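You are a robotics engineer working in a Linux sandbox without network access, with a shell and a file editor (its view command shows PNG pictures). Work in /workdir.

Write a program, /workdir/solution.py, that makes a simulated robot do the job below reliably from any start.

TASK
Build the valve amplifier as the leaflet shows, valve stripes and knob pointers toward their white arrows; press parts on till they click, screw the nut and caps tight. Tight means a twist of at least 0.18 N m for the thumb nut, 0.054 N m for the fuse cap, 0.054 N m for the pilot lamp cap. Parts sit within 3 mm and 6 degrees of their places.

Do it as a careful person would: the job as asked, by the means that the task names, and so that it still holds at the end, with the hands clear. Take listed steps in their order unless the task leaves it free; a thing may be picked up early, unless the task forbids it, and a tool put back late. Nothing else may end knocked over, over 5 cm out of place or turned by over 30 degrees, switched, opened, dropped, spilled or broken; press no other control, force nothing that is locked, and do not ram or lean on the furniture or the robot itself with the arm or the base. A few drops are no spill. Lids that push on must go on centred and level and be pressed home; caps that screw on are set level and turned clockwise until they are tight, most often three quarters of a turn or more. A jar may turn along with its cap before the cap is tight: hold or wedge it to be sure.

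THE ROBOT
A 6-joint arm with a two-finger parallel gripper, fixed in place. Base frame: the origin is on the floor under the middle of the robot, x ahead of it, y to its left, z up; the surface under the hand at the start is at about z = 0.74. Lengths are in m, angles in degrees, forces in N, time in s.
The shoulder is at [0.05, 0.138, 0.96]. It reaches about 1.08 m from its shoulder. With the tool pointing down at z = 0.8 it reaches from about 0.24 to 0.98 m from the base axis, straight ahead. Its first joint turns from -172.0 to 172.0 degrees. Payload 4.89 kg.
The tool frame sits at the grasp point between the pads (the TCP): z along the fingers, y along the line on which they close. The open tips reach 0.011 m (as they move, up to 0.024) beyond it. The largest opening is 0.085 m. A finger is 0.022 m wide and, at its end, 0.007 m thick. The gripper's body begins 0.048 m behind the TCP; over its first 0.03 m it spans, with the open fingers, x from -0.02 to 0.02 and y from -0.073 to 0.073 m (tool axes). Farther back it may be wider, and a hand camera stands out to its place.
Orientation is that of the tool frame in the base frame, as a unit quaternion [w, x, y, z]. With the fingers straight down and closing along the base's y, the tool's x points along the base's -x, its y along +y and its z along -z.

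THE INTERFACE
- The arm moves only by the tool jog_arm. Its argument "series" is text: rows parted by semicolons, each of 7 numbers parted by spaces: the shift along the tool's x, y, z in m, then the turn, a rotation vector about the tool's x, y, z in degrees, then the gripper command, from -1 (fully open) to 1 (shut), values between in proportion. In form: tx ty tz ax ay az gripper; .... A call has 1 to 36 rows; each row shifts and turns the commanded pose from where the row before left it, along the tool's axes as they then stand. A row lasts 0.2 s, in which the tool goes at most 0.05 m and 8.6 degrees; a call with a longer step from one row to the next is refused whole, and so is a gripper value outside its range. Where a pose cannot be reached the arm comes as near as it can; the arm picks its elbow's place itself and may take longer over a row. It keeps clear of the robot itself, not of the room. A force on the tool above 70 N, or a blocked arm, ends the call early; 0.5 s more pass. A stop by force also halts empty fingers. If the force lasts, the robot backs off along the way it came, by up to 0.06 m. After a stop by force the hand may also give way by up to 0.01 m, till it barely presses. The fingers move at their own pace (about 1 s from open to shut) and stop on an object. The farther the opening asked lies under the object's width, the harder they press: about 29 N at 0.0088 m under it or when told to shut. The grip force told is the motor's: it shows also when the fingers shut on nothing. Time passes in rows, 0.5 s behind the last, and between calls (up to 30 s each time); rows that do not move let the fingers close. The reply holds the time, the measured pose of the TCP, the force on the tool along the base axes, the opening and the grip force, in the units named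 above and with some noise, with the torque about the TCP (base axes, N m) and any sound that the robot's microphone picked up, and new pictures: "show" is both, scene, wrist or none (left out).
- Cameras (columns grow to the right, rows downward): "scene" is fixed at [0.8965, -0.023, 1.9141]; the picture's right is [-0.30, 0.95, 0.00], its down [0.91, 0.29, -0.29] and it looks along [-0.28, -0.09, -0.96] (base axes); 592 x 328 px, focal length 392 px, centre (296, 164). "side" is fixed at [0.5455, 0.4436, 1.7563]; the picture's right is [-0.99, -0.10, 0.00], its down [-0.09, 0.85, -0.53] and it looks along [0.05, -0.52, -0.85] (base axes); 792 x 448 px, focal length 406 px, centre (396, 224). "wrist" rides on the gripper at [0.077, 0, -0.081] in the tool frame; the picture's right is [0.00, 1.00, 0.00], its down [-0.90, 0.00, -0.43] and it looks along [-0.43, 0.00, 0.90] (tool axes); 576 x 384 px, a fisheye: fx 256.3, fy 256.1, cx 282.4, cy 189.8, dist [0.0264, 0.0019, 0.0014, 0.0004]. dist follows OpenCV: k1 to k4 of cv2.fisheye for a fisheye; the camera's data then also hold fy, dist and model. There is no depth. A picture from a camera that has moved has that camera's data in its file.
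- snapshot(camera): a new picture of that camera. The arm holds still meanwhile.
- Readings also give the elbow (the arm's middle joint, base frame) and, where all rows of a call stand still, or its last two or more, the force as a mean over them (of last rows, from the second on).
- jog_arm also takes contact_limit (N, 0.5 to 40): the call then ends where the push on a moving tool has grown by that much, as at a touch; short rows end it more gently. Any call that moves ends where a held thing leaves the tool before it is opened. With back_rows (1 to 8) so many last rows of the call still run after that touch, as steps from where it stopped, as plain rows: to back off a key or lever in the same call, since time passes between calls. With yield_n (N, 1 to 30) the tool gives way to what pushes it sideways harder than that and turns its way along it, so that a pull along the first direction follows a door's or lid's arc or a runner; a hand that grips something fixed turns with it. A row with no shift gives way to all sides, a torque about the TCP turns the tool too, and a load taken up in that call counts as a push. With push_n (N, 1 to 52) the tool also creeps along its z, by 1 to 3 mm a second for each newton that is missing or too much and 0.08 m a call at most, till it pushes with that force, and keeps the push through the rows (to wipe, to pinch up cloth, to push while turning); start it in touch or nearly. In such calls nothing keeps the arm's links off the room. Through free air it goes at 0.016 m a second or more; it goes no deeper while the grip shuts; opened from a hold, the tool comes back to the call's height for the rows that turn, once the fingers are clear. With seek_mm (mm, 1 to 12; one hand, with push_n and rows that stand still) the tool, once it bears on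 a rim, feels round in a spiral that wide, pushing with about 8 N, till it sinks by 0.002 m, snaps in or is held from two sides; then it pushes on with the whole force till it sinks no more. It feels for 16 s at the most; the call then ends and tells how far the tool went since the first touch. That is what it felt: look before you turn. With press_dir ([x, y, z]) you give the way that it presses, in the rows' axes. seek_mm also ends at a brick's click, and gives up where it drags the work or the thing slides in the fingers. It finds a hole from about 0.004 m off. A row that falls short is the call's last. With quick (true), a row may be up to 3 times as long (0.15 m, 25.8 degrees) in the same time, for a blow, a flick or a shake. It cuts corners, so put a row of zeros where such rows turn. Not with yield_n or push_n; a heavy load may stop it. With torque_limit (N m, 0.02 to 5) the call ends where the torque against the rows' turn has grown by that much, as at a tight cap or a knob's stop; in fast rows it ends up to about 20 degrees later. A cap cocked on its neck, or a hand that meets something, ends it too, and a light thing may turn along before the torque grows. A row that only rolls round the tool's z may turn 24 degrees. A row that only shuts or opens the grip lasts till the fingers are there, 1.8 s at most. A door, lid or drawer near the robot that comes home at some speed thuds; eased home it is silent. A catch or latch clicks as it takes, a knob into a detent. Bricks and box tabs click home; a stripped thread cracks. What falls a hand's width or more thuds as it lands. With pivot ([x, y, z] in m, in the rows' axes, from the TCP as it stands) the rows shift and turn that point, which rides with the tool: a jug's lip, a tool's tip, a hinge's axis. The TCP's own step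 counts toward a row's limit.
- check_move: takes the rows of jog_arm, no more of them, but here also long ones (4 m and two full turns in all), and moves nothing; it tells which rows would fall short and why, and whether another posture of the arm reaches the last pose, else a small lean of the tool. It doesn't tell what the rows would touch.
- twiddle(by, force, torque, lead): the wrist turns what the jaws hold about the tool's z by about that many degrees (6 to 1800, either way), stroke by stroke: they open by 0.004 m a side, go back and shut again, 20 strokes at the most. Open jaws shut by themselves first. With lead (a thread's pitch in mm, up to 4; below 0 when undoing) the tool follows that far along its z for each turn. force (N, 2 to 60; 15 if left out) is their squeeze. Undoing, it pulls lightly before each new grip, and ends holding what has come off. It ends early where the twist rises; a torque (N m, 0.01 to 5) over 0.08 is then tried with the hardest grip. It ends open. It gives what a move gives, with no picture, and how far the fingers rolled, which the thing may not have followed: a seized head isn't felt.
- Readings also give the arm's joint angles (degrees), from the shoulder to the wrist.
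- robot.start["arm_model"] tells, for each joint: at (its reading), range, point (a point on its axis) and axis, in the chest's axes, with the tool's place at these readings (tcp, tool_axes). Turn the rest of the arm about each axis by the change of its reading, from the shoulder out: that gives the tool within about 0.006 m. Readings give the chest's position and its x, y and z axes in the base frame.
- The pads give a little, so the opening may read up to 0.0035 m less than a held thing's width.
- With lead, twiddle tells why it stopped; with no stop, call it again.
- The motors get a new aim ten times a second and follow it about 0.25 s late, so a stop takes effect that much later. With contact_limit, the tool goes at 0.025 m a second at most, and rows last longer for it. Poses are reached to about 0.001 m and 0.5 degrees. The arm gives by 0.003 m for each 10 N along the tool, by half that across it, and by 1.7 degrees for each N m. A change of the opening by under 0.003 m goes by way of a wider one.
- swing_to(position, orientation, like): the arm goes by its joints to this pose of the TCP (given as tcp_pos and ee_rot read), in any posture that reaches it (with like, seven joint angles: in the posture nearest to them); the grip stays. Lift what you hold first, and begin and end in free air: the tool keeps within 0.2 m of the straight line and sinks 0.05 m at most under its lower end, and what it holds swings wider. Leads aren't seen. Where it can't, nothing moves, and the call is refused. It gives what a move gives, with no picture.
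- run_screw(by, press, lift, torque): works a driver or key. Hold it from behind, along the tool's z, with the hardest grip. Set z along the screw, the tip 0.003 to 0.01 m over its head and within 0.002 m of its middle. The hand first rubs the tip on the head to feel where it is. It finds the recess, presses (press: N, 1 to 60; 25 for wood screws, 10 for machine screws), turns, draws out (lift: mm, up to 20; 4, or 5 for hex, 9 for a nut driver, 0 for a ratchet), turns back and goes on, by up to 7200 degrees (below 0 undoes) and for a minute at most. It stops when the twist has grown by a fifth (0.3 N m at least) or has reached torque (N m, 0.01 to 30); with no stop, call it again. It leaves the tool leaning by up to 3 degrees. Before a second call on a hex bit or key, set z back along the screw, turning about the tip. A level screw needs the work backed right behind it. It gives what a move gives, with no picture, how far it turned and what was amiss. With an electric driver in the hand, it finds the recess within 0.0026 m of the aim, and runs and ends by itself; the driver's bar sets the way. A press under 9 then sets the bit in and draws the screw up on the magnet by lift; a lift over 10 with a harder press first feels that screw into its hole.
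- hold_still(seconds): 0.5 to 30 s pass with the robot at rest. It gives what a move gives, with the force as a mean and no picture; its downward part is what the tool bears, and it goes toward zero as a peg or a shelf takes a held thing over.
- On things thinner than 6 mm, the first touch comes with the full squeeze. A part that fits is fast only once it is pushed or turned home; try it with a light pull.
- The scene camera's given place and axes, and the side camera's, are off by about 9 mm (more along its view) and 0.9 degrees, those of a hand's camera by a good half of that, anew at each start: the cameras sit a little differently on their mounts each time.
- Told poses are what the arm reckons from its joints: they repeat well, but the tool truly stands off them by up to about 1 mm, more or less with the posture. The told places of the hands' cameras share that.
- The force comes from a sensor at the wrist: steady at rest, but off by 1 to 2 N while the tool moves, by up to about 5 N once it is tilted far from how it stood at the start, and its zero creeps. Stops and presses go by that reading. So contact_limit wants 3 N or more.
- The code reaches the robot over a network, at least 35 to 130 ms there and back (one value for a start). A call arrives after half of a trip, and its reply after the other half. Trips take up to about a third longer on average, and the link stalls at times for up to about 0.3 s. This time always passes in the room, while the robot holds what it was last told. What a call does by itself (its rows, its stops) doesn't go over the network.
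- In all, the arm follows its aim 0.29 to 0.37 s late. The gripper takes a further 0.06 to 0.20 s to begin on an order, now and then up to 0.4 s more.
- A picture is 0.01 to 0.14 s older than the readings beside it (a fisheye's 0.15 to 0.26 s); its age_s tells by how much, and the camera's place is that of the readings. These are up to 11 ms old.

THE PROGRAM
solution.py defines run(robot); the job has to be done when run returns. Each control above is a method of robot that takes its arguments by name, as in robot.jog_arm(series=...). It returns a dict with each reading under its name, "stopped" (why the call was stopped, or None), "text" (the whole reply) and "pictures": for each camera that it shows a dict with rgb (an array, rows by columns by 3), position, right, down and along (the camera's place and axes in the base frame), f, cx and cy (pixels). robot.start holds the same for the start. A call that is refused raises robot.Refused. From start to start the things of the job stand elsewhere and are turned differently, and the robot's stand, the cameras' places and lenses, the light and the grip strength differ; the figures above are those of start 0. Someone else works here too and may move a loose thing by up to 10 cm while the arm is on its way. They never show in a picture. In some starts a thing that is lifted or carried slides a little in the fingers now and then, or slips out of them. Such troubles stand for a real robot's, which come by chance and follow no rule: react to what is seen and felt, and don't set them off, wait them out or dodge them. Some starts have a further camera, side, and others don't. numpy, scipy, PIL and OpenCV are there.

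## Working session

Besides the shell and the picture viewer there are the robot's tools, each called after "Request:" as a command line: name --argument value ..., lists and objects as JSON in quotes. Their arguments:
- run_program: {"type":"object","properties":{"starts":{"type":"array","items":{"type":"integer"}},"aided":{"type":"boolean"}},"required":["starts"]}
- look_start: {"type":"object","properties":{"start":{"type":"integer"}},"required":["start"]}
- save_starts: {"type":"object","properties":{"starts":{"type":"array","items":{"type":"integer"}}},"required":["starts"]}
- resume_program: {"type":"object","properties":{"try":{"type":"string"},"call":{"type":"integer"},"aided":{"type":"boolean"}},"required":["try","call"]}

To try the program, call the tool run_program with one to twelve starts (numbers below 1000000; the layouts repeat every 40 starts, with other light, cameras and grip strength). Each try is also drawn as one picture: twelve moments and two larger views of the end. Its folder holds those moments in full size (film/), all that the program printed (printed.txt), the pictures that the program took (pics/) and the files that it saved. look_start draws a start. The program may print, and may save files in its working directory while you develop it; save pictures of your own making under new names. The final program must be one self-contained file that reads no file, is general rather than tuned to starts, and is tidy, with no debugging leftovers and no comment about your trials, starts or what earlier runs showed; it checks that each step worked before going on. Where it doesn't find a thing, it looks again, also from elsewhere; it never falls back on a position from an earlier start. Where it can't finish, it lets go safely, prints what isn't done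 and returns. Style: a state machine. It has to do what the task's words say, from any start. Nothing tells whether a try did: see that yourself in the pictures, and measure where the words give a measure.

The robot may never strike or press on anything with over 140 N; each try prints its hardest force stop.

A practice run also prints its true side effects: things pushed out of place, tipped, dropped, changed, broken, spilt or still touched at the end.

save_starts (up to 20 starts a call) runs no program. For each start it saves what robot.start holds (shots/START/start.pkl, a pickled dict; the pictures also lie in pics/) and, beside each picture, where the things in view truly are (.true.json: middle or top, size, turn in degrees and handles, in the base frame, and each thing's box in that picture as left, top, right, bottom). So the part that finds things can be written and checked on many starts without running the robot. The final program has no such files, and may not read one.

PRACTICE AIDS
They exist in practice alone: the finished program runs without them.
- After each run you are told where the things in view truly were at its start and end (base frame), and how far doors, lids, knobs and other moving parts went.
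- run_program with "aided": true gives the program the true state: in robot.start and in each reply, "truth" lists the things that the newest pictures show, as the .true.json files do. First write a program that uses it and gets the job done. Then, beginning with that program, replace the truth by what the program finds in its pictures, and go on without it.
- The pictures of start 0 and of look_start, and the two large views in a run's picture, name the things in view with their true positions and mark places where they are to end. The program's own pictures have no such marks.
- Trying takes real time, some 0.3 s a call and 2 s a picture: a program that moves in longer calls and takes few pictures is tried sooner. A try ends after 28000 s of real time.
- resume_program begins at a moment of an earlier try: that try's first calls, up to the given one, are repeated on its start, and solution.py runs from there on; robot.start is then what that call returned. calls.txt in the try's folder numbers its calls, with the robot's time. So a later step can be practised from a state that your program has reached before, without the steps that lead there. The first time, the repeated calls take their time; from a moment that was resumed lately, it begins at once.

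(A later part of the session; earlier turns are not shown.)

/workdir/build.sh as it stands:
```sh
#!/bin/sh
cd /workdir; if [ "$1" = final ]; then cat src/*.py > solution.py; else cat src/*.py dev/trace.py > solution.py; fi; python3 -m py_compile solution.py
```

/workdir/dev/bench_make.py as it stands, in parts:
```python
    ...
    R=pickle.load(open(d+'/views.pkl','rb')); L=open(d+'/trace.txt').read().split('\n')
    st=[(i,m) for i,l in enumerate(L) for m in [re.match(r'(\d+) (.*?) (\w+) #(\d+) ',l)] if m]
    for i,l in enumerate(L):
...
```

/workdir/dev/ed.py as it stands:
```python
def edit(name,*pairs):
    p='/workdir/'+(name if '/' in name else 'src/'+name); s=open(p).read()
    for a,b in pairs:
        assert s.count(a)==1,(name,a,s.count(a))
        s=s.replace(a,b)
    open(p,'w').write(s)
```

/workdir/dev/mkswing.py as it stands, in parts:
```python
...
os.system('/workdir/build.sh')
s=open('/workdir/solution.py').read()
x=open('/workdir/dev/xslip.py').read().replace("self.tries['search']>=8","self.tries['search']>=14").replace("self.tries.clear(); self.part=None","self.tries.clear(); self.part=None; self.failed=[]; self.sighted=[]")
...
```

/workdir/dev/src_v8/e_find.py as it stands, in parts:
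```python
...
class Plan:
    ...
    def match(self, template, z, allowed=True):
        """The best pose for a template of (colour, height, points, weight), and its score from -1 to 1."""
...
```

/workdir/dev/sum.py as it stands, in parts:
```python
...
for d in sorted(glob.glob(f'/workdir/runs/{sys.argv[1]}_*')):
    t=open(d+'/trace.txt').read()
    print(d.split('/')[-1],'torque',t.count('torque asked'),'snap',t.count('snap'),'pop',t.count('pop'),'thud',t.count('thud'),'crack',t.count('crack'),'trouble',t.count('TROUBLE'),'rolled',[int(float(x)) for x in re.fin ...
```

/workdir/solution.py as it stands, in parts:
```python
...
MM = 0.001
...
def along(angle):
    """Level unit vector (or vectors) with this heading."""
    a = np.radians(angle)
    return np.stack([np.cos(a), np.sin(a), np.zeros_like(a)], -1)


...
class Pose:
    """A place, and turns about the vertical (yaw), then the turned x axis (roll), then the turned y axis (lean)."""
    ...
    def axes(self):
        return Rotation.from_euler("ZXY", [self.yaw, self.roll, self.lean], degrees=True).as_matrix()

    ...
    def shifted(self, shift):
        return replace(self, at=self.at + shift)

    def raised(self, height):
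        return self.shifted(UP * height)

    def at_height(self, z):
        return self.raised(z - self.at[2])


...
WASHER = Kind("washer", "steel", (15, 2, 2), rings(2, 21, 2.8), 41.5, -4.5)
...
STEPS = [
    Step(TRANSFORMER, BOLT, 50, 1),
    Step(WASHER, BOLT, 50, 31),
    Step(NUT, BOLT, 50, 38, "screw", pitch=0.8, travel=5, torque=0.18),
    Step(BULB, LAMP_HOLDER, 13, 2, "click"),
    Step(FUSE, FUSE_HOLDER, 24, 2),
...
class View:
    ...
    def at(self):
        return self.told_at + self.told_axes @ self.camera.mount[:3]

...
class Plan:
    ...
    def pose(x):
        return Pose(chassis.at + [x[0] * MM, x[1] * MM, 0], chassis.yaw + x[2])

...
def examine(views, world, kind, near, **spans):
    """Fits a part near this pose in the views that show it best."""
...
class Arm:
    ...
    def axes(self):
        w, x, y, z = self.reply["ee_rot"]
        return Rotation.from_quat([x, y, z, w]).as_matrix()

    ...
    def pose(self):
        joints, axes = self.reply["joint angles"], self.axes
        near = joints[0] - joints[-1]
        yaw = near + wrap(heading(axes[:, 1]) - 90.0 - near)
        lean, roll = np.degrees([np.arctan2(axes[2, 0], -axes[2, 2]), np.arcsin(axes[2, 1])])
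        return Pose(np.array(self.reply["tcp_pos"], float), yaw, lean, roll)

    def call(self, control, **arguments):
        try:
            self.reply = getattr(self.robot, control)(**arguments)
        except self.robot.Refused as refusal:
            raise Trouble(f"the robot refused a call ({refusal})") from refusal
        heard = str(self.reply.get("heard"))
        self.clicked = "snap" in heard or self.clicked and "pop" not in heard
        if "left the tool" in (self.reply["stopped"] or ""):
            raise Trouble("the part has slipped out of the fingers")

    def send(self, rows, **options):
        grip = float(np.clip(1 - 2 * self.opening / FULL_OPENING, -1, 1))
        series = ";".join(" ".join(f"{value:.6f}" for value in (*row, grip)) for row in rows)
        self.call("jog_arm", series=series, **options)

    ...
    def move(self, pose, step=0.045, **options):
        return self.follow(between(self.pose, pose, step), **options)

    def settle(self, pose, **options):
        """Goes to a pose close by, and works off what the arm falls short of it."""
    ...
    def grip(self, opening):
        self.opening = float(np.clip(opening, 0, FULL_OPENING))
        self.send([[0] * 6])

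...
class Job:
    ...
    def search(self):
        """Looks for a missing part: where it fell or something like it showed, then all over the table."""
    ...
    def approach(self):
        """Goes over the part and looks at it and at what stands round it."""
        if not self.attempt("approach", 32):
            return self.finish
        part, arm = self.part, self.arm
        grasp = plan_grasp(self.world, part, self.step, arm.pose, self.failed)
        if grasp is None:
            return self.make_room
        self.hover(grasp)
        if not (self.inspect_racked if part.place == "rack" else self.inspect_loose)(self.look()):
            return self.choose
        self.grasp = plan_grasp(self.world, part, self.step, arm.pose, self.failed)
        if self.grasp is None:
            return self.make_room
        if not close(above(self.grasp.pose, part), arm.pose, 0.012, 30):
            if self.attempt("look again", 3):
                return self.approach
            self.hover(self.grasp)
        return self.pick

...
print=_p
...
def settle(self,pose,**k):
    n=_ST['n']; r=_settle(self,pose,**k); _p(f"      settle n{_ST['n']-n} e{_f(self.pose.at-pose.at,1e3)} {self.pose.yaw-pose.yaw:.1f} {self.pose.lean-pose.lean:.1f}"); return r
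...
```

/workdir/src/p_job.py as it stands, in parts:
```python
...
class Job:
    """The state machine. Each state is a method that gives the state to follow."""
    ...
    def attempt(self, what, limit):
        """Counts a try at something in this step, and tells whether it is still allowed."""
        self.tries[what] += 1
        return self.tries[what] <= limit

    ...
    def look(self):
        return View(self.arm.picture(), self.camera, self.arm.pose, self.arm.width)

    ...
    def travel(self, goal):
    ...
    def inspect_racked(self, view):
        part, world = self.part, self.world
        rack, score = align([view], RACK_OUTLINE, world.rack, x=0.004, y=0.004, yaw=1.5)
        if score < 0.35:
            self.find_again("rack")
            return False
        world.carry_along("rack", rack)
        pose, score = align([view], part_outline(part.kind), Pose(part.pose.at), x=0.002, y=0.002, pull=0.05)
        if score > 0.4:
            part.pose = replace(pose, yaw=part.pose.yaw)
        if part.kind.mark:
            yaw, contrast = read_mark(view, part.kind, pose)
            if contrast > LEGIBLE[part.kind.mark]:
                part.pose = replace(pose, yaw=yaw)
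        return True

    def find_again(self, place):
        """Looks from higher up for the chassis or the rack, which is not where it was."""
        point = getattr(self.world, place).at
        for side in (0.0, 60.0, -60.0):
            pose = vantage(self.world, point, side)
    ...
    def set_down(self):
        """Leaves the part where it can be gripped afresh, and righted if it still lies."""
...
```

```bash
cd /workdir && cat > dev/slips.py <<'E'
import glob,re,collections
C=collections.Counter(); n=0; per=[]; ill=[]
for d in sorted(glob.glob('runs/0*_start*')):
    try: src=open(d+'/solution.py').read(); L=open(d+'/trace.txt').read().splitlines()
    except: continue
    if re.search(r'PROB ?=',src) or 'DROPPED' in ''.join(L) or 'GIVEUP' in ''.join(L): continue
    if int(d[5:8])<28: continue
    n+=1; cur=None; ev=[]
    for i,l in enumerate(L):
        if l[:1].isdigit(): cur=re.match(r'(\d+) (.*?) (\w+) #',l)
        if 'slipped out' in l and 'TROUBLE' in l: C[cur[2]]+=1; ev.append(cur[1]+cur[3][0])
        if l.strip().startswith('mark') and 'inspect_racked' in L[i-1]:
            a,c=re.search(r'mark (\S+) c(\S+)',l).groups(); ill.append((float(c),round(180-abs(float(a))),d[5:],cur[1]))
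    per.append(d[5:].replace('_start','/')+':'+','.join(ev)) if ev else 0
print(n,C); print(' '.join(per)); print(len(ill),sorted(ill)[:14]); print(sorted(ill,key=lambda x:-x[1])[:14])
E
python3 dev/slips.py; python3 dev/vs.py 047_start108:338,344; cat src/e_find.py | sed -n '/^def read_mark/,/^def /p'
```

```text
75 Counter({'capacitor': 9, 'shield': 7, 'transformer': 6, 'black knob': 5, 'red knob': 3, 'cream knob': 3, 'thumb nut': 2, 'washer': 2})
029/47:0a,10a 030/45:0p,0a 030/50:7a,10a,10a 031/59:7a 031/62:2a,18a 031/63:19s 032/67:11a 032/68:9a,12s,12s 032/69:19a 032/73:9a 040/81:11a 041/87:9a,12a,19a 041/88:7a,11a 041/89:0a,18a 041/91:18a 046/93:2p 046/94:0p,0a,11a 046/97:12s 047/103:1p,1a 047/104:10a,12a 047/107:10a,18a
401 [(-0.03, 57, '047_start108', '15'), (-0.0, 60, '032_start68', '15'), (0.22, 40, '031_start66', '17'), (0.25, 34, '029_start47', '15'), (0.25, 34, '041_start87', '13'), (0.26, 33, '041_start86', '13'), (0.27, 33, '030_start45', '14'), (0.27, 35, '040_start80', '13'), (0.28, 29, '041_start86', '15'), (0.28, 30, '031_start63', '15'), (0.28, 31, '041_start87', '15'), (0.32, 32, '040_start79', '15'), (0.32, 32, '046_start100', '15'), (0.32, 39, '040_start40', '17')]
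[(-0.0, 60, '032_start68', '15'), (-0.03, 57, '047_start108', '15'), (0.52, 41, '047_start106', '17'), (0.22, 40, '031_start66', '17'), (0.51, 40, '040_start77', '17'), (0.32, 39, '040_start40', '17'), (0.33, 38, '032_start75', '17'), (0.6, 38, '040_start80', '17'), (0.52, 37, '031_start62', '17'), (0.42, 37, '031_start63', '17'), (0.38, 37, '046_start99', '15'), (0.58, 37, '047_start102', '17'), (0.53, 36, '030_start50', '13'), (0.66, 36, '031_start59', '13')]
```

View /workdir/v/a.png

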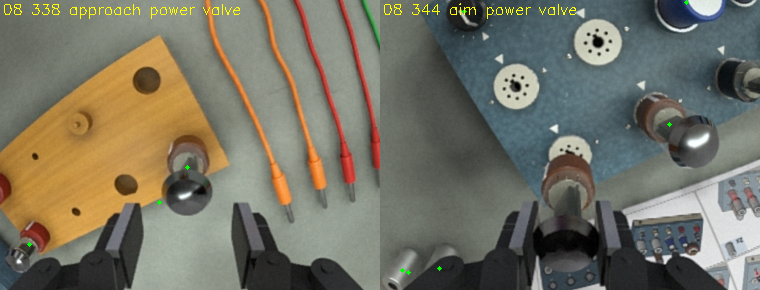

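```bash
cd /workdir && python3 - <<'E'
import glob,re
R=[]
for d in sorted(glob.glob('runs/0[34]*_start*')):
    try: src=open(d+'/solution.py').read(); L=open(d+'/trace.txt').read().splitlines()
    except: continue
    if re.search(r'PROB ?=',src) or 'GIVEUP' in ''.join(L) or 'DROPPED' in ''.join(L): continue
    for i,l in enumerate(L):
        if l[:1].isdigit(): cur=re.match(r'(\d+) (.*?) (\w+) #',l); first=True
        if l.strip().startswith('mark') and 'measure_held' in L[i-1] and cur[3]=='aim' and 'valve' in cur[2] and first:
            first=False
            a,c=re.search(r'mark (\S+) c(\S+)',l).groups(); R.append((round(180-abs(float(a))),float(c),d[5:],cur[1]))
print(len(R)); print(sorted(R)[::-1][:25]); print(sorted(R,key=lambda r:r[1])[:12])
E
cat dev/mkslip.py
```

```text
307
[(58, 0.04, '047_start108', '15'), (58, 0.01, '047_start108', '15'), (56, 0.07, '032_start68', '15'), (55, 0.16, '032_start68', '15'), (41, 0.48, '031_start66', '17'), (40, 0.49, '031_start66', '17'), (21, 0.82, '046_start98', '15'), (18, 1.21, '030_start48', '17'), (17, 1.25, '041_start91', '17'), (17, 1.13, '040_start80', '17'), (16, 1.28, '040_start77', '17'), (16, 1.27, '032_start68', '17'), (16, 1.25, '030_start74', '17'), (16, 1.17, '041_start87', '13'), (16, 1.13, '031_start66', '13'), (16, 0.84, '047_start102', '13'), (15, 1.44, '039_start52', '19'), (15, 1.34, '030_start45', '16'), (15, 1.31, '032_start72', '16'), (15, 1.29, '041_start92', '16'), (15, 1.28, '041_start88', '16'), (15, 1.25, '047_start101', '17'), (15, 1.18, '047_start108', '17'), (15, 1.17, '046_start95', '16'), (15, 1.17, '039_start47', '18')]
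[(58, 0.01, '047_start108', '15'), (58, 0.04, '047_start108', '15'), (56, 0.07, '032_start68', '15'), (55, 0.16, '032_start68', '15'), (41, 0.48, '031_start66', '17'), (40, 0.49, '031_start66', '17'), (5, 0.6, '041_start86', '15'), (13, 0.61, '031_start63', '13'), (11, 0.61, '041_start86', '16'), (4, 0.69, '041_start86', '14'), (8, 0.7, '031_start57', '14'), (1, 0.71, '041_start90', '14')]
import sys,os
os.system('/workdir/build.sh')
s=open('/workdir/solution.py').read()
x=open('/workdir/dev/xslip.py').read().replace("if _rng.random()<PROB:","if j.part.kind in LOOSE:").replace("self.tries['search']>=8","self.tries['search']>=12").replace("self.tries.clear(); self.part=None","self.tries.clear(); self.part=None; self.failed=[]; self.sighted=[]")
s+=f'SEED={sys.argv[1]}; PROB=1.0\nSTEPS[:]=[s for s in STEPS if s.kind not in (BULB,FUSE,RECTIFIER,POWER_VALVE)]\n'+x
open('/workdir/solution.py','w').write(s)
```

```bash
cd /workdir && python3 - <<'E'
exec(open('/workdir/dev/ed.py').read())
edit('p_job.py',
('''                part.pose = replace(pose, yaw=yaw)
        return True
''','''                part.pose = replace(pose, yaw=yaw)
            elif self.attempt("read", 6):   # it faces away: look from farther round, on either side in turn
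                count = self.tries["read"]
                part.pose = replace(part.pose, yaw=part.pose.yaw - 45.0 * count * (-1) ** count)
                return False
        return True
'''))
E
cat > dev/xwasher.py <<'E'

def run(robot):
    j=Job(robot); _ST['job']=j; arm=j.arm
    j.todo=[STEPS[1]]
    s=j.survey
    while s!=j.aim: _ST['s']=s.__name__; s=s()
    j.set_down(); part=j.part
    def where():
        j.travel(Pose(part.pose.at,arm.pose.yaw).at_height(0.842))
        p=examine([j.look()],j.world,WASHER,Pose(part.pose.at),x=0.012,y=0.012); part.pose=p.pose; return p.score
    # touch the table beside the washer
    arm.grip(0.0415); where(); base=arm.pose
    side=Pose(part.pose.at-along(base.yaw)*0.04,base.yaw)
    j.travel(side.at_height(0.80)); arm.settle(side.at_height(0.772))
    for z in np.arange(0.766,0.7575,-0.001):
        arm.move(side.at_height(z),step=0.002); arm.send([[0]*6]*3)
        _print('touch',round(z,4),round(arm.pose.at[2],4),arm.reply['force'],round(arm.width,4))
    arm.move(side.at_height(0.82))
    for name,z,op,lean,roll,opts in TRIALS:
        arm.opening=op; sc=where()
        g=Pose(part.pose.at,base.yaw,lean,roll); g=g.shifted(g.axes[:,2]*0.0224).raised(z+0.011*abs(np.sin(np.radians(lean))))
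        if lean: g=g.shifted(-along(base.yaw)*0.011*np.sign(lean)*np.cos(np.radians(lean)))
        arm.settle(g.raised(0.01)); arm.move(g,step=0.002); arm.move(g); f0=arm.reply['force'][2]; z0=arm.pose.at[2]
        if opts=='slow':
            for o in np.arange(op-0.0035,0.03,-0.0035): arm.grip(o)
        arm.grip(0.0275); w=arm.width; f1=arm.reply['force'][2]; z1=arm.pose.at[2]
        try: arm.move(arm.pose.raised(0.03),step=0.005)
        except Trouble: pass
        _print(f'{name} z{z*1e3:.1f} op{op*1e3:.0f} l{lean} r{roll} {opts} s{sc:.2f} zs {z0:.4f} {z1:.4f} F {f0} {f1} w {w*1e3:.1f} up {arm.width*1e3:.1f}')
        if arm.laden:
            try: arm.move(g.raised(0.002),step=0.003,contact_limit=5)
            except Trouble: pass
        arm.grip(0.05); arm.move(arm.pose.raised(0.03))
TRIALS=[('a',z*MM,0.048,0,0,'') for z in (2,1.5,1,0.5,0,-0.5,-1,-2,-4)]+[('b',z*MM,0.048,30,0,'') for z in (2,1,0,-1,-2)]+[('c',z*MM,0.048,0,0,'slow') for z in (1,0,-1)]
E
./build.sh; cat dev/xwasher.py >> solution.py
```

```text
(no output)
```

Request:
run_program --starts '[103,97]' --aided true

```text
start 103: the program crashed; ended at 147 s after 66 calls; force stops 0; side effects: none; picture: runs/048_start103/film.png
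truly, at the start (base frame, m): amplifier chassis middle [0.641, -0.068, 0.793], turned 4.0 degrees; ring transformer middle [0.465, -0.361, 0.755], turned 128.0 degrees; clamping washer middle [0.507, 0.277, 0.773], turned -98.0 degrees; fuse middle [0.498, 0.213, 0.768], turned -98.0 degrees; rectifier valve middle [0.516, 0.34, 0.802], turned -78.0 degrees; power valve middle [0.574, 0.267, 0.794], turned -113.0 degrees; power valve middle [0.583, 0.331, 0.794], turned -68.0 degrees; small valve middle [0.557, 0.14, 0.783], turned -123.0 degrees; small valve middle [0.489, 0.15, 0.783], turned -88.0 degrees; valve shield middle [0.724, -0.39, 0.772], turned 99.0 degrees; valve shield middle [0.895, -0.518, 0.772], turned 14.0 degrees; can capacitor middle [0.5, -0.521, 0.765], turned -18.0 degrees; can capacitor middle [0.576, -0.484, 0.765], turned 109.0 degrees; red knob middle [0.639, -0.286, 0.75], turned -74.0 degrees; cream knob middle [0.649, -0.414, 0.75], turned 59.0 degrees; cream knob middle [0.852, -0.344, 0.75], turned 6.0 degrees
truly, at the end (base frame, m): amplifier chassis middle [0.641, -0.068, 0.793], turned 4.0 degrees; ring transformer middle [0.465, -0.361, 0.755], turned 128.0 degrees; clamping washer middle [0.685, 0.25, 0.741], turned -102.0 degrees; rectifier valve middle [0.516, 0.34, 0.802], turned -78.0 degrees; power valve middle [0.574, 0.267, 0.794], turned -113.0 degrees; power valve middle [0.583, 0.331, 0.794], turned -68.0 degrees; small valve middle [0.557, 0.14, 0.783], turned -123.0 degrees; small valve middle [0.489, 0.15, 0.783], turned -88.0 degrees; valve shield middle [0.724, -0.39, 0.772], turned 99.0 degrees; valve shield middle [0.895, -0.518, 0.772], turned 14.0 degrees; can capacitor middle [0.5, -0.521, 0.765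], turned -18.0 degrees; can capacitor middle [0.576, -0.484, 0.765], turned 109.0 degrees; red knob middle [0.639, -0.286, 0.75], turned -74.0 degrees; cream knob middle [0.649, -0.414, 0.75], turned 59.0 degrees; cream knob middle [0.852, -0.344, 0.75], turned 6.0 degrees; black knob middle [0.438, -0.531, 0.75], turned 90.0 degrees
touch 0.766 0.7664 [0.0, 0.0, 0.2] 0.0416
touch 0.765 0.7648 [0.1, 0.2, 0.2] 0.0416
touch 0.764 0.7638 [-0.1, 0.0, -0.1] 0.0416
touch 0.763 0.7632 [0.2, 0.2, 0.1] 0.0416
touch 0.762 0.7625 [0.5, 0.2, 3.0] 0.042
touch 0.761 0.7624 [1.3, -0.4, 4.7] 0.042
touch 0.76 0.7623 [0.1, 0.4, 9.0] 0.042
touch 0.759 0.7621 [-3.4, -1.4, 16.5] 0.0429
touch 0.758 0.7621 [-7.0, -3.2, 25.0] 0.0436
Traceback (most recent call last):
  File "solution.py", line 2125, in run
    arm.move(side.at_height(0.82))
    ~~~~~~~~^^^^^^^^^^^^^^^^^^^^^^
  File "solution.py", line 1240, in move
    return self.follow(between(self.pose, pose, step), **options)
           ~~~~~~~~~~~^^^^^^^^^^^^^^^^^^^^^^^^^^^^^^^^^^^^^^^^^^^
  File "solution.py", line 1233, in follow
    self.send(rows, **options)
    ~~~~~~~~~^^^^^^^^^^^^^^^^^
  File "solution.py", line 1221, in send
    self.call("jog_arm", series=series, **options)
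    ~~~~~~~~~^^^^^^^^^^^^^^^^^^^^^^^^^^^^^^^^^^^^^
  File "solution.py", line 2061, in call
    _call(self,control,**k); r=self.reply; j=_ST['job']; _ST['n']=_ST.get('n',0)+1
    ~~~~~^^^^^^^^^^^^^^^^^^
  File "solution.py", line 1216, in call
    raise Trouble("the part has slipped out of the fingers")
<run_path>.Trouble: the part has slipped out of the fingers

start 97: the program crashed; ended at 149 s after 65 calls; force stops 0; side effects: none; picture: runs/048_start97/film.png
truly, at the start (base frame, m): amplifier chassis middle [0.509, -0.117, 0.793], turned 0.0 degrees; ring transformer middle [0.568, -0.571, 0.755], turned 125.0 degrees; clamping washer middle [0.463, 0.191, 0.773], turned -98.0 degrees; fuse middle [0.454, 0.128, 0.768], turned -98.0 degrees; rectifier valve middle [0.472, 0.255, 0.802], turned -78.0 degrees; power valve middle [0.53, 0.182, 0.794], turned -113.0 degrees; power valve middle [0.539, 0.245, 0.794], turned -68.0 degrees; small valve middle [0.512, 0.055, 0.783], turned -123.0 degrees; small valve middle [0.445, 0.064, 0.783], turned -88.0 degrees; valve shield middle [0.486, -0.306, 0.772], turned -159.0 degrees; valve shield middle [0.723, -0.405, 0.772], turned -79.0 degrees; can capacitor middle [0.687, -0.689, 0.765], turned -112.0 degrees; can capacitor middle [0.656, -0.269, 0.765], turned 80.0 degrees; red knob middle [0.517, -0.372, 0.75], turned -34.0 degrees; cream knob middle [0.577, -0.315, 0.75], turned 51.0 degrees; cream knob middle [0.789, -0.48, 0.75], turned -13.0 degrees
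truly, at the end (base frame, m): amplifier chassis middle [0.509, -0.117, 0.793], turned 0.0 degrees; ring transformer middle [0.568, -0.571, 0.755], turned 125.0 degrees; clamping washer middle [0.36, 0.26, 0.741], turned -101.0 degrees; fuse middle [0.454, 0.128, 0.768], turned -98.0 degrees; rectifier valve middle [0.472, 0.255, 0.802], turned -78.0 degrees; power valve middle [0.53, 0.182, 0.794], turned -113.0 degrees; power valve middle [0.539, 0.245, 0.794], turned -68.0 degrees; small valve middle [0.512, 0.055, 0.783], turned -123.0 degrees; small valve middle [0.445, 0.064, 0.783], turned -88.0 degrees; valve shield middle [0.486, -0.306, 0.772], turned -159.0 degrees; valve shield middle [0.723, -0.405, 0.772], turned -79.0 degrees; can capacitor middle [0.687, -0.689, 0.765], turned -112.0 degrees; can capacitor middle [0.656, -0.269, 0.765], turned 80.0 degrees; red knob middle [0.517, -0.372, 0.75], turned -34.0 degrees; cream knob middle [0.577, -0.315, 0.75], turned 51.0 degrees; cream knob middle [0.789, -0.48, 0.75], turned -13.0 degrees
touch 0.766 0.7662 [-0.5, -0.2, 1.5] 0.0416
touch 0.765 0.7643 [-0.1, -0.3, 1.8] 0.0416
touch 0.764 0.7643 [0.1, 0.2, 1.7] 0.0416
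touch 0.763 0.7633 [0.2, -0.5, 1.5] 0.0416
touch 0.762 0.7622 [-0.6, 0.9, 3.0] 0.0419
touch 0.761 0.7621 [0.9, 1.7, 6.2] 0.0419
touch 0.76 0.762 [-2.0, 3.2, 13.1] 0.0424
touch 0.759 0.7624 [-1.3, 1.9, 21.1] 0.0408
touch 0.758 0.7613 [-2.5, 1.8, 30.0] 0.0435
Traceback (most recent call last):
  File "solution.py", line 2125, in run
    arm.move(side.at_height(0.82))
    ~~~~~~~~^^^^^^^^^^^^^^^^^^^^^^
  File "solution.py", line 1240, in move
    return self.follow(between(self.pose, pose, step), **options)
           ~~~~~~~~~~~^^^^^^^^^^^^^^^^^^^^^^^^^^^^^^^^^^^^^^^^^^^
  File "solution.py", line 1233, in follow
    self.send(rows, **options)
    ~~~~~~~~~^^^^^^^^^^^^^^^^^
  File "solution.py", line 1221, in send
    self.call("jog_arm", series=series, **options)
    ~~~~~~~~~^^^^^^^^^^^^^^^^^^^^^^^^^^^^^^^^^^^^^
  File "solution.py", line 2061, in call
    _call(self,control,**k); r=self.reply; j=_ST['job']; _ST['n']=_ST.get('n',0)+1
    ~~~~~^^^^^^^^^^^^^^^^^^
  File "solution.py", line 1216, in call
    raise Trouble("the part has slipped out of the fingers")
<run_path>.Trouble: the part has slipped out of the fingers
```

```bash
cd /workdir && cat > dev/xwasher.py <<'E'

def run(robot):
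    j=Job(robot); _ST['job']=j; arm=j.arm
    j.todo=[STEPS[1]]
    s=j.survey
    while s!=j.aim: _ST['s']=s.__name__; s=s()
    j.set_down(); part=j.part; yaw=arm.pose.yaw
    def where():
        j.travel(Pose(part.pose.at,yaw).at_height(0.842))
        p=examine([j.look()],j.world,WASHER,Pose(part.pose.at),x=0.012,y=0.012); part.pose=p.pose; return p.score
    for name,z,op,lean,roll,opts in TRIALS:
        arm.opening=op; sc=where()
        g=Pose(part.pose.at,yaw,lean,roll); g=g.shifted(g.axes[:,2]*0.0224).raised(z+0.011*abs(np.sin(np.radians(lean))))
        if lean: g=g.shifted(-along(yaw)*0.011*np.sign(lean)*np.cos(np.radians(lean)))
        arm.move(g.raised(0.01)); arm.send([[0]*6]*2); arm.move(g.raised(0.005)); arm.send([[0]*6]*2); arm.move(g,step=0.002); arm.send([[0]*6]*2); f0=arm.reply['force'][2]; z0=arm.pose.at[2]-g.at[2]+z
        if opts=='slow':
            for o in np.arange(op-0.0035,0.03,-0.0035): arm.grip(o)
        arm.grip(0.0275); w=arm.width; f1=arm.reply['force'][2]; z1=arm.pose.at[2]-g.at[2]+z
        with suppress(Trouble): arm.move(arm.pose.raised(0.03),step=0.005)
        _print(f'{name} z{z*1e3:.1f} op{op*1e3:.0f} l{lean} r{roll} {opts} s{sc:.2f} zs {z0*1e3:.1f} {z1*1e3:.1f} F {f0} {f1} w {w*1e3:.1f} up {arm.width*1e3:.1f}')
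        if arm.laden:
            with suppress(Trouble): arm.move(g.raised(0.002),step=0.003,contact_limit=5)
        arm.grip(0.05)
        with suppress(Trouble): arm.move(arm.pose.raised(0.03))
TRIALS=[('a',z*MM,0.048,0,0,'') for z in (2,1.5,1,0.5,0,-0.5,-1,-2,-4)]+[('b',z*MM,0.048,30,0,'') for z in (2,1,0,-1,-2)]+[('c',z*MM,0.048,0,0,'slow') for z in (1,0,-1)]
E
./build.sh; cat dev/xwasher.py >> solution.py
```

```text
(no output)
```

Request:
run_program --starts '[103,97]' --aided true

```text
start 103: the program crashed; ended at 292 s after 170 calls; force stops 1, the hardest at 70 N; side effects: va dish is still touched; picture: runs/049_start103/film.png
truly, at the start (base frame, m): amplifier chassis middle [0.641, -0.068, 0.793], turned 4.0 degrees; ring transformer middle [0.465, -0.361, 0.755], turned 128.0 degrees; clamping washer middle [0.507, 0.277, 0.773], turned -98.0 degrees; fuse middle [0.498, 0.213, 0.768], turned -98.0 degrees; rectifier valve middle [0.516, 0.34, 0.802], turned -78.0 degrees; power valve middle [0.574, 0.267, 0.794], turned -113.0 degrees; power valve middle [0.583, 0.331, 0.794], turned -68.0 degrees; small valve middle [0.557, 0.14, 0.783], turned -123.0 degrees; small valve middle [0.489, 0.15, 0.783], turned -88.0 degrees; valve shield middle [0.724, -0.39, 0.772], turned 99.0 degrees; valve shield middle [0.895, -0.518, 0.772], turned 14.0 degrees; can capacitor middle [0.5, -0.521, 0.765], turned -18.0 degrees; can capacitor middle [0.576, -0.484, 0.765], turned 109.0 degrees; red knob middle [0.639, -0.286, 0.75], turned -74.0 degrees; cream knob middle [0.649, -0.414, 0.75], turned 59.0 degrees; cream knob middle [0.852, -0.344, 0.75], turned 6.0 degrees
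truly, at the end (base frame, m): amplifier chassis middle [0.641, -0.068, 0.793], turned 4.0 degrees; ring transformer middle [0.465, -0.361, 0.755], turned 128.0 degrees; clamping washer middle [0.685, 0.223, 0.741], turned -101.0 degrees; rectifier valve middle [0.516, 0.34, 0.802], turned -78.0 degrees; power valve middle [0.574, 0.267, 0.794], turned -113.0 degrees; power valve middle [0.583, 0.331, 0.794], turned -68.0 degrees; small valve middle [0.557, 0.14, 0.783], turned -123.0 degrees; small valve middle [0.489, 0.15, 0.783], turned -88.0 degrees; valve shield middle [0.724, -0.39, 0.772], turned 99.0 degrees; valve shield middle [0.895, -0.518, 0.772], turned 14.0 degrees; can capacitor middle [0.5, -0.521, 0.765], turned -18.0 degrees; can capacitor middle [0.576, -0.484, 0.765], turned 109.0 degrees; red knob middle [0.639, -0.286, 0.75], turned -74.0 degrees; cream knob middle [0.649, -0.414, 0.75], turned 59.0 degrees; cream knob middle [0.852, -0.344, 0.75], turned 6.0 degrees; black knob middle [0.438, -0.531, 0.75], turned 90.0 degrees
a z2.0 op48 l0 r0  s0.88 zs 1.8 3.4 F 0.3 3.4 w 27.9 up 27.5
a z1.5 op48 l0 r0  s0.88 zs 1.7 3.5 F 0.3 4.9 w 27.9 up 27.5
a z1.0 op48 l0 r0  s0.88 zs 0.7 3.5 F 0.4 4.8 w 26.0 up 27.9
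a z0.5 op48 l0 r0  s0.88 zs 0.1 3.3 F -0.2 7.2 w 27.5 up 26.8
a z0.0 op48 l0 r0  s0.88 zs 0.1 3.6 F 0.1 8.3 w 26.0 up 27.5
a z-0.5 op48 l0 r0  s0.90 zs -0.8 3.5 F 0.5 8.7 w 26.4 up 30.8
a z-1.0 op48 l0 r0  s0.88 zs -0.8 3.4 F 1.8 3.7 w 27.5 up 27.5
a z-2.0 op48 l0 r0  s0.88 zs -1.0 3.3 F 1.8 12.7 w 26.0 up 27.5
a z-4.0 op48 l0 r0  s0.89 zs -1.1 2.7 F 6.6 16.0 w 27.9 up 27.5
b z2.0 op48 l30 r0  s0.89 zs 1.9 2.9 F 1.3 4.2 w 27.5 up 27.5
Traceback (most recent call last):
  File "solution.py", line 2125, in run
    arm.grip(0.0275); w=arm.width; f1=arm.reply['force'][2]; z1=arm.pose.at[2]-g.at[2]+z
    ~~~~~~~~^^^^^^^^
  File "solution.py", line 1253, in grip
    self.send([[0] * 6])
    ~~~~~~~~~^^^^^^^^^^^
  File "solution.py", line 1221, in send
    self.call("jog_arm", series=series, **options)
    ~~~~~~~~~^^^^^^^^^^^^^^^^^^^^^^^^^^^^^^^^^^^^^
  File "solution.py", line 2061, in call
    _call(self,control,**k); r=self.reply; j=_ST['job']; _ST['n']=_ST.get('n',0)+1
    ~~~~~^^^^^^^^^^^^^^^^^^
  File "solution.py", line 1216, in call
    raise Trouble("the part has slipped out of the fingers")
<run_path>.Trouble: the part has slipped out of the fingers

start 97: the program crashed; ended at 245 s after 134 calls; force stops 0; side effects: va dish is still touched; picture: runs/049_start97/film.png
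truly, at the start (base frame, m): amplifier chassis middle [0.509, -0.117, 0.793], turned 0.0 degrees; ring transformer middle [0.568, -0.571, 0.755], turned 125.0 degrees; clamping washer middle [0.463, 0.191, 0.773], turned -98.0 degrees; fuse middle [0.454, 0.128, 0.768], turned -98.0 degrees; rectifier valve middle [0.472, 0.255, 0.802], turned -78.0 degrees; power valve middle [0.53, 0.182, 0.794], turned -113.0 degrees; power valve middle [0.539, 0.245, 0.794], turned -68.0 degrees; small valve middle [0.512, 0.055, 0.783], turned -123.0 degrees; small valve middle [0.445, 0.064, 0.783], turned -88.0 degrees; valve shield middle [0.486, -0.306, 0.772], turned -159.0 degrees; valve shield middle [0.723, -0.405, 0.772], turned -79.0 degrees; can capacitor middle [0.687, -0.689, 0.765], turned -112.0 degrees; can capacitor middle [0.656, -0.269, 0.765], turned 80.0 degrees; red knob middle [0.517, -0.372, 0.75], turned -34.0 degrees; cream knob middle [0.577, -0.315, 0.75], turned 51.0 degrees; cream knob middle [0.789, -0.48, 0.75], turned -13.0 degrees
truly, at the end (base frame, m): amplifier chassis middle [0.509, -0.117, 0.793], turned 0.0 degrees; ring transformer middle [0.568, -0.571, 0.755], turned 125.0 degrees; clamping washer middle [0.355, 0.26, 0.741], turned -102.0 degrees; fuse middle [0.454, 0.128, 0.768], turned -98.0 degrees; rectifier valve middle [0.472, 0.255, 0.802], turned -78.0 degrees; power valve middle [0.53, 0.182, 0.794], turned -113.0 degrees; power valve middle [0.539, 0.245, 0.794], turned -68.0 degrees; small valve middle [0.512, 0.055, 0.783], turned -123.0 degrees; small valve middle [0.445, 0.064, 0.783], turned -88.0 degrees; valve shield middle [0.486, -0.306, 0.772], turned -159.0 degrees; valve shield middle [0.723, -0.405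, 0.772], turned -79.0 degrees; can capacitor middle [0.687, -0.689, 0.765], turned -112.0 degrees; can capacitor middle [0.656, -0.269, 0.765], turned 80.0 degrees; red knob middle [0.517, -0.372, 0.75], turned -34.0 degrees; cream knob middle [0.577, -0.315, 0.75], turned 51.0 degrees; cream knob middle [0.789, -0.48, 0.75], turned -13.0 degrees
a z2.0 op48 l0 r0  s0.84 zs 2.0 3.3 F 1.6 5.1 w 27.5 up 27.5
a z1.5 op48 l0 r0  s0.85 zs 1.6 3.1 F 1.3 5.9 w 28.0 up 28.0
a z1.0 op48 l0 r0  s0.87 zs 1.6 3.2 F 1.8 7.0 w 27.2 up 26.9
a z0.5 op48 l0 r0  s0.87 zs 0.5 3.2 F 1.7 7.6 w 27.5 up 26.9
a z0.0 op48 l0 r0  s0.85 zs -0.5 3.1 F 1.8 9.7 w 27.5 up 27.5
a z-0.5 op48 l0 r0  s0.84 zs -0.8 2.9 F 1.9 14.7 w 28.0 up 27.5
a z-1.0 op48 l0 r0  s0.85 zs -0.6 3.4 F 1.1 13.1 w 25.6 up 27.2
Traceback (most recent call last):
  File "solution.py", line 2125, in run
    arm.grip(0.0275); w=arm.width; f1=arm.reply['force'][2]; z1=arm.pose.at[2]-g.at[2]+z
    ~~~~~~~~^^^^^^^^
  File "solution.py", line 1253, in grip
    self.send([[0] * 6])
    ~~~~~~~~~^^^^^^^^^^^
  File "solution.py", line 1221, in send
    self.call("jog_arm", series=series, **options)
    ~~~~~~~~~^^^^^^^^^^^^^^^^^^^^^^^^^^^^^^^^^^^^^
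  File "solution.py", line 2061, in call
    _call(self,control,**k); r=self.reply; j=_ST['job']; _ST['n']=_ST.get('n',0)+1
    ~~~~~^^^^^^^^^^^^^^^^^^
  File "solution.py", line 1216, in call
    raise Trouble("the part has slipped out of the fingers")
<run_path>.Trouble: the part has slipped out of the fingers
```

```bash
cd /workdir && cat > dev/xwasher.py <<'E'

def run(robot):
    j=Job(robot); _ST['job']=j; arm=j.arm
    j.todo=[STEPS[1]]
    s=j.survey
    while s!=j.aim: _ST['s']=s.__name__; s=s()
    j.set_down(); part=j.part; yaw=arm.pose.yaw
    def where():
        j.travel(Pose(part.pose.at,yaw).at_height(0.842))
        p=examine([j.look()],j.world,WASHER,Pose(part.pose.at),x=0.02,y=0.02); part.pose=p.pose; return p.score
    for z,op,lean,to in TRIALS:
      try:
        arm.opening=op; sc=where()
        g=Pose(part.pose.at,yaw,lean); g=g.shifted(g.axes[:,2]*0.0224).raised(z+0.011*abs(np.sin(np.radians(lean))))
        if lean: g=g.shifted(-along(yaw)*0.011*np.sign(lean)*np.cos(np.radians(lean)))
        arm.move(g.raised(0.03)); arm.move(g.raised(0.01)); arm.send([[0]*6]*2); arm.move(g.raised(0.005)); arm.send([[0]*6]*2); arm.move(g,step=0.002); arm.send([[0]*6]*2); f0=arm.reply['force'][2]; z0=arm.pose.at[2]-g.at[2]+z
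        with suppress(Trouble): arm.grip(to*MM)
        w=arm.width; gf=arm.reply['grasp_force']; f1=arm.reply['force'][2]; z1=arm.pose.at[2]-g.at[2]+z
        with suppress(Trouble): arm.move(arm.pose.raised(0.03),step=0.005)
        t=[t['centre'][2] for t in robot.snapshot(camera='wrist').get('truth',[]) if 'washer' in str(t.get('name',t))]
        _print(f'z{z*1e3:.1f} op{op*1e3:.0f} l{lean} to{to} s{sc:.2f} zs {z0*1e3:.1f} {z1*1e3:.1f} F {f0} {f1} w {w*1e3:.1f} g{gf} up {arm.width*1e3:.1f} g{arm.reply["grasp_force"]} {t}')
        if t and t[0]>0.75:
            with suppress(Trouble): arm.move(g.raised(0.002),step=0.003,contact_limit=5)
        with suppress(Trouble): arm.grip(0.05)
        with suppress(Trouble): arm.move(arm.pose.raised(0.03))
      except Trouble as e: _print('T',e)
TRIALS=[(z*MM,0.048,0,to) for z in (0.3,-0.7) for to in (41,40,39,37.5,35)]+[(z*MM,0.048,l,to) for l in (35,55) for z in (0.3,-0.7) for to in (39.5,36)]
E
./build.sh; cat dev/xwasher.py >> solution.py
```

```text
(no output)
```

Request:
run_program --starts '[103,97]' --aided true

```text
start 103: the program ran to its end; ended at 457 s after 294 calls; force stops 0; side effects: none; picture: runs/050_start103/film.png
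truly, at the start (base frame, m): amplifier chassis middle [0.641, -0.068, 0.793], turned 4.0 degrees; ring transformer middle [0.465, -0.361, 0.755], turned 128.0 degrees; clamping washer middle [0.507, 0.277, 0.773], turned -98.0 degrees; fuse middle [0.498, 0.213, 0.768], turned -98.0 degrees; rectifier valve middle [0.516, 0.34, 0.802], turned -78.0 degrees; power valve middle [0.574, 0.267, 0.794], turned -113.0 degrees; power valve middle [0.583, 0.331, 0.794], turned -68.0 degrees; small valve middle [0.557, 0.14, 0.783], turned -123.0 degrees; small valve middle [0.489, 0.15, 0.783], turned -88.0 degrees; valve shield middle [0.724, -0.39, 0.772], turned 99.0 degrees; valve shield middle [0.895, -0.518, 0.772], turned 14.0 degrees; can capacitor middle [0.5, -0.521, 0.765], turned -18.0 degrees; can capacitor middle [0.576, -0.484, 0.765], turned 109.0 degrees; red knob middle [0.639, -0.286, 0.75], turned -74.0 degrees; cream knob middle [0.649, -0.414, 0.75], turned 59.0 degrees; cream knob middle [0.852, -0.344, 0.75], turned 6.0 degrees
truly, at the end (base frame, m): amplifier chassis middle [0.641, -0.068, 0.793], turned 4.0 degrees; ring transformer middle [0.465, -0.361, 0.755], turned 128.0 degrees; clamping washer middle [0.687, 0.247, 0.741], turned -101.0 degrees; fuse middle [0.499, 0.214, 0.768], turned -98.0 degrees; rectifier valve middle [0.517, 0.34, 0.802], turned -78.0 degrees; power valve middle [0.576, 0.267, 0.794], turned -112.0 degrees; power valve middle [0.583, 0.331, 0.794], turned -67.0 degrees; small valve middle [0.557, 0.141, 0.783], turned -123.0 degrees; small valve middle [0.49, 0.15, 0.783], turned -88.0 degrees; valve shield middle [0.724, -0.39, 0.772], turned 99.0 degrees; valve shield middle [0.895, -0.518, 0.772], turned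 14.0 degrees; can capacitor middle [0.5, -0.521, 0.765], turned -18.0 degrees; can capacitor middle [0.576, -0.484, 0.765], turned 109.0 degrees; red knob middle [0.639, -0.286, 0.75], turned -74.0 degrees; cream knob middle [0.649, -0.414, 0.75], turned 59.0 degrees; cream knob middle [0.852, -0.344, 0.75], turned 6.0 degrees
z0.3 op48 l0 to41 s0.90 zs 0.3 0.3 F 0.2 0.6 w 40.7 g0.2 up 40.7 g0.0 [0.741]
z0.3 op48 l0 to40 s0.91 zs 0.4 0.7 F 0.5 0.9 w 40.0 g0.3 up 40.0 g0.1 [0.741]
z0.3 op48 l0 to39 s0.90 zs 0.8 1.3 F 0.4 3.8 w 39.2 g0.1 up 39.2 g0.0 [0.741]
z0.3 op48 l0 to37.5 s0.90 zs 0.4 2.6 F -0.1 4.3 w 35.6 g1.2 up 38.1 g0.1 [0.741]
z0.3 op48 l0 to35 s0.90 zs 0.3 2.4 F 0.4 4.6 w 34.8 g0.1 up 34.8 g0.1 [0.741]
z-0.7 op48 l0 to41 s0.88 zs -0.7 0.2 F 0.8 2.6 w 40.7 g0.2 up 40.7 g0.1 [0.741]
z-0.7 op48 l0 to40 s0.90 zs -0.5 0.7 F 0.3 2.6 w 40.0 g1.0 up 39.6 g0.0 [0.741]
z-0.7 op48 l0 to39 s0.89 zs -0.8 1.4 F 0.9 4.9 w 39.2 g1.2 up 38.7 g0.0 [0.741]
z-0.7 op48 l0 to37.5 s0.89 zs -0.9 2.4 F 0.7 6.7 w 36.7 g2.1 up 37.2 g0.0 [0.741]
z-0.7 op48 l0 to35 s0.89 zs -0.2 2.8 F 0.5 6.0 w 35.2 g0.7 up 34.8 g0.0 [0.741]
z0.3 op48 l35 to39.5 s0.91 zs 0.6 0.7 F 1.7 1.8 w 40.5 g0.8 up 40.0 g0.1 [0.741]
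z0.3 op48 l35 to36 s0.90 zs 0.6 0.7 F 1.5 1.6 w 39.6 g13.3 up 40.0 g14.1 [0.771]
z-0.7 op48 l35 to39.5 s0.90 zs -0.8 -0.1 F 1.8 4.2 w 40.5 g1.8 up 40.5 g1.9 [0.77]
z-0.7 op48 l35 to36 s0.90 zs -1.1 0.0 F 1.6 3.9 w 40.5 g16.0 up 36.3 g0.0 [0.741]
z0.3 op48 l55 to39.5 s0.89 zs 28.5 28.5 F 2.2 1.9 w 40.0 g0.0 up 40.0 g0.1 [0.741]
z0.3 op48 l55 to36 s0.90 zs 29.5 29.6 F 2.2 2.0 w 36.1 g0.1 up 36.1 g0.0 [0.741]
z-0.7 op48 l55 to39.5 s0.90 zs 29.0 29.0 F 2.4 2.5 w 39.2 g0.0 up 39.2 g0.0 [0.741]
z-0.7 op48 l55 to36 s0.90 zs 28.6 28.6 F 2.5 2.3 w 36.1 g0.1 up 36.1 g0.1 [0.741]

start 97: the program ran to its end; ended at 475 s after 300 calls; force stops 0; side effects: none; picture: runs/050_start97/film.png
truly, at the start (base frame, m): amplifier chassis middle [0.509, -0.117, 0.793], turned 0.0 degrees; ring transformer middle [0.568, -0.571, 0.755], turned 125.0 degrees; clamping washer middle [0.463, 0.191, 0.773], turned -98.0 degrees; fuse middle [0.454, 0.128, 0.768], turned -98.0 degrees; rectifier valve middle [0.472, 0.255, 0.802], turned -78.0 degrees; power valve middle [0.53, 0.182, 0.794], turned -113.0 degrees; power valve middle [0.539, 0.245, 0.794], turned -68.0 degrees; small valve middle [0.512, 0.055, 0.783], turned -123.0 degrees; small valve middle [0.445, 0.064, 0.783], turned -88.0 degrees; valve shield middle [0.486, -0.306, 0.772], turned -159.0 degrees; valve shield middle [0.723, -0.405, 0.772], turned -79.0 degrees; can capacitor middle [0.687, -0.689, 0.765], turned -112.0 degrees; can capacitor middle [0.656, -0.269, 0.765], turned 80.0 degrees; red knob middle [0.517, -0.372, 0.75], turned -34.0 degrees; cream knob middle [0.577, -0.315, 0.75], turned 51.0 degrees; cream knob middle [0.789, -0.48, 0.75], turned -13.0 degrees
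truly, at the end (base frame, m): amplifier chassis middle [0.509, -0.117, 0.793], turned 0.0 degrees; ring transformer middle [0.568, -0.571, 0.755], turned 125.0 degrees; clamping washer middle [0.359, 0.256, 0.741], turned -101.0 degrees; fuse middle [0.454, 0.128, 0.768], turned -98.0 degrees; rectifier valve middle [0.472, 0.255, 0.802], turned -78.0 degrees; power valve middle [0.53, 0.182, 0.794], turned -113.0 degrees; power valve middle [0.539, 0.245, 0.794], turned -68.0 degrees; small valve middle [0.512, 0.055, 0.783], turned -123.0 degrees; small valve middle [0.445, 0.064, 0.783], turned -88.0 degrees; valve shield middle [0.486, -0.306, 0.772], turned -159.0 degrees; valve shield middle [0.723, -0.405, 0.772], turned -79.0 degrees; can capacitor middle [0.687, -0.689, 0.765], turned -112.0 degrees; can capacitor middle [0.656, -0.269, 0.765], turned 80.0 degrees; red knob middle [0.517, -0.372, 0.75], turned -34.0 degrees; cream knob middle [0.577, -0.315, 0.75], turned 51.0 degrees; cream knob middle [0.789, -0.48, 0.75], turned -13.0 degrees
z0.3 op48 l0 to41 s0.83 zs 1.0 1.0 F 1.5 0.5 w 40.8 g0.0 up 40.8 g0.1 [0.741]
z0.3 op48 l0 to40 s0.84 zs 0.6 0.9 F 1.6 2.7 w 40.0 g0.4 up 40.0 g0.0 [0.741]
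z0.3 op48 l0 to39 s0.85 zs 0.0 1.5 F 1.2 5.0 w 39.2 g0.1 up 38.7 g0.0 [0.741]
z0.3 op48 l0 to37.5 s0.84 zs 0.3 2.3 F 1.5 6.0 w 36.8 g1.1 up 37.6 g0.0 [0.741]
z0.3 op48 l0 to35 s0.85 zs 0.3 2.5 F 1.7 7.7 w 34.7 g0.7 up 34.4 g0.0 [0.741]
z-0.7 op48 l0 to41 s0.84 zs -0.8 -0.3 F 2.4 3.8 w 40.8 g1.0 up 40.8 g0.0 [0.741]
z-0.7 op48 l0 to40 s0.87 zs -0.1 0.5 F 1.0 3.6 w 40.0 g1.0 up 39.7 g0.0 [0.741]
z-0.7 op48 l0 to39 s0.85 zs -0.8 1.3 F 2.1 7.6 w 38.7 g1.3 up 38.4 g0.1 [0.741]
z-0.7 op48 l0 to37.5 s0.85 zs -0.8 1.7 F 1.2 8.6 w 38.1 g1.6 up 37.6 g0.0 [0.741]
z-0.7 op48 l0 to35 s0.84 zs -0.1 2.3 F 0.9 10.6 w 34.7 g0.8 up 34.7 g0.0 [0.741]
z0.3 op48 l35 to39.5 s0.87 zs 0.8 0.8 F 0.3 0.1 w 40.0 g1.4 up 40.0 g1.1 [0.77]
z0.3 op48 l35 to36 s0.85 zs 0.2 0.3 F 0.5 0.8 w 40.3 g18.0 up 40.3 g18.2 [0.77]
z-0.7 op48 l35 to39.5 s0.85 zs -0.9 -0.1 F 1.6 2.9 w 40.3 g2.3 up 40.3 g2.7 [0.77]
z-0.7 op48 l35 to36 s0.83 zs -0.6 0.2 F 0.0 3.8 w 40.3 g17.8 up 40.3 g17.2 [0.77]
z0.3 op48 l55 to39.5 s0.86 zs 0.9 0.9 F -0.5 -0.7 w 40.3 g3.4 up 40.3 g2.8 [0.77]
z0.3 op48 l55 to36 s0.86 zs 0.2 0.4 F -0.6 -0.2 w 40.3 g18.6 up 40.3 g17.7 [0.771]
z-0.7 op48 l55 to39.5 s0.87 zs -0.4 0.1 F -0.8 3.5 w 40.3 g2.6 up 40.3 g2.2 [0.77]
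z-0.7 op48 l55 to36 s0.86 zs -0.8 0.0 F 2.1 3.7 w 40.3 g18.1 up 40.3 g18.3 [0.769]
```

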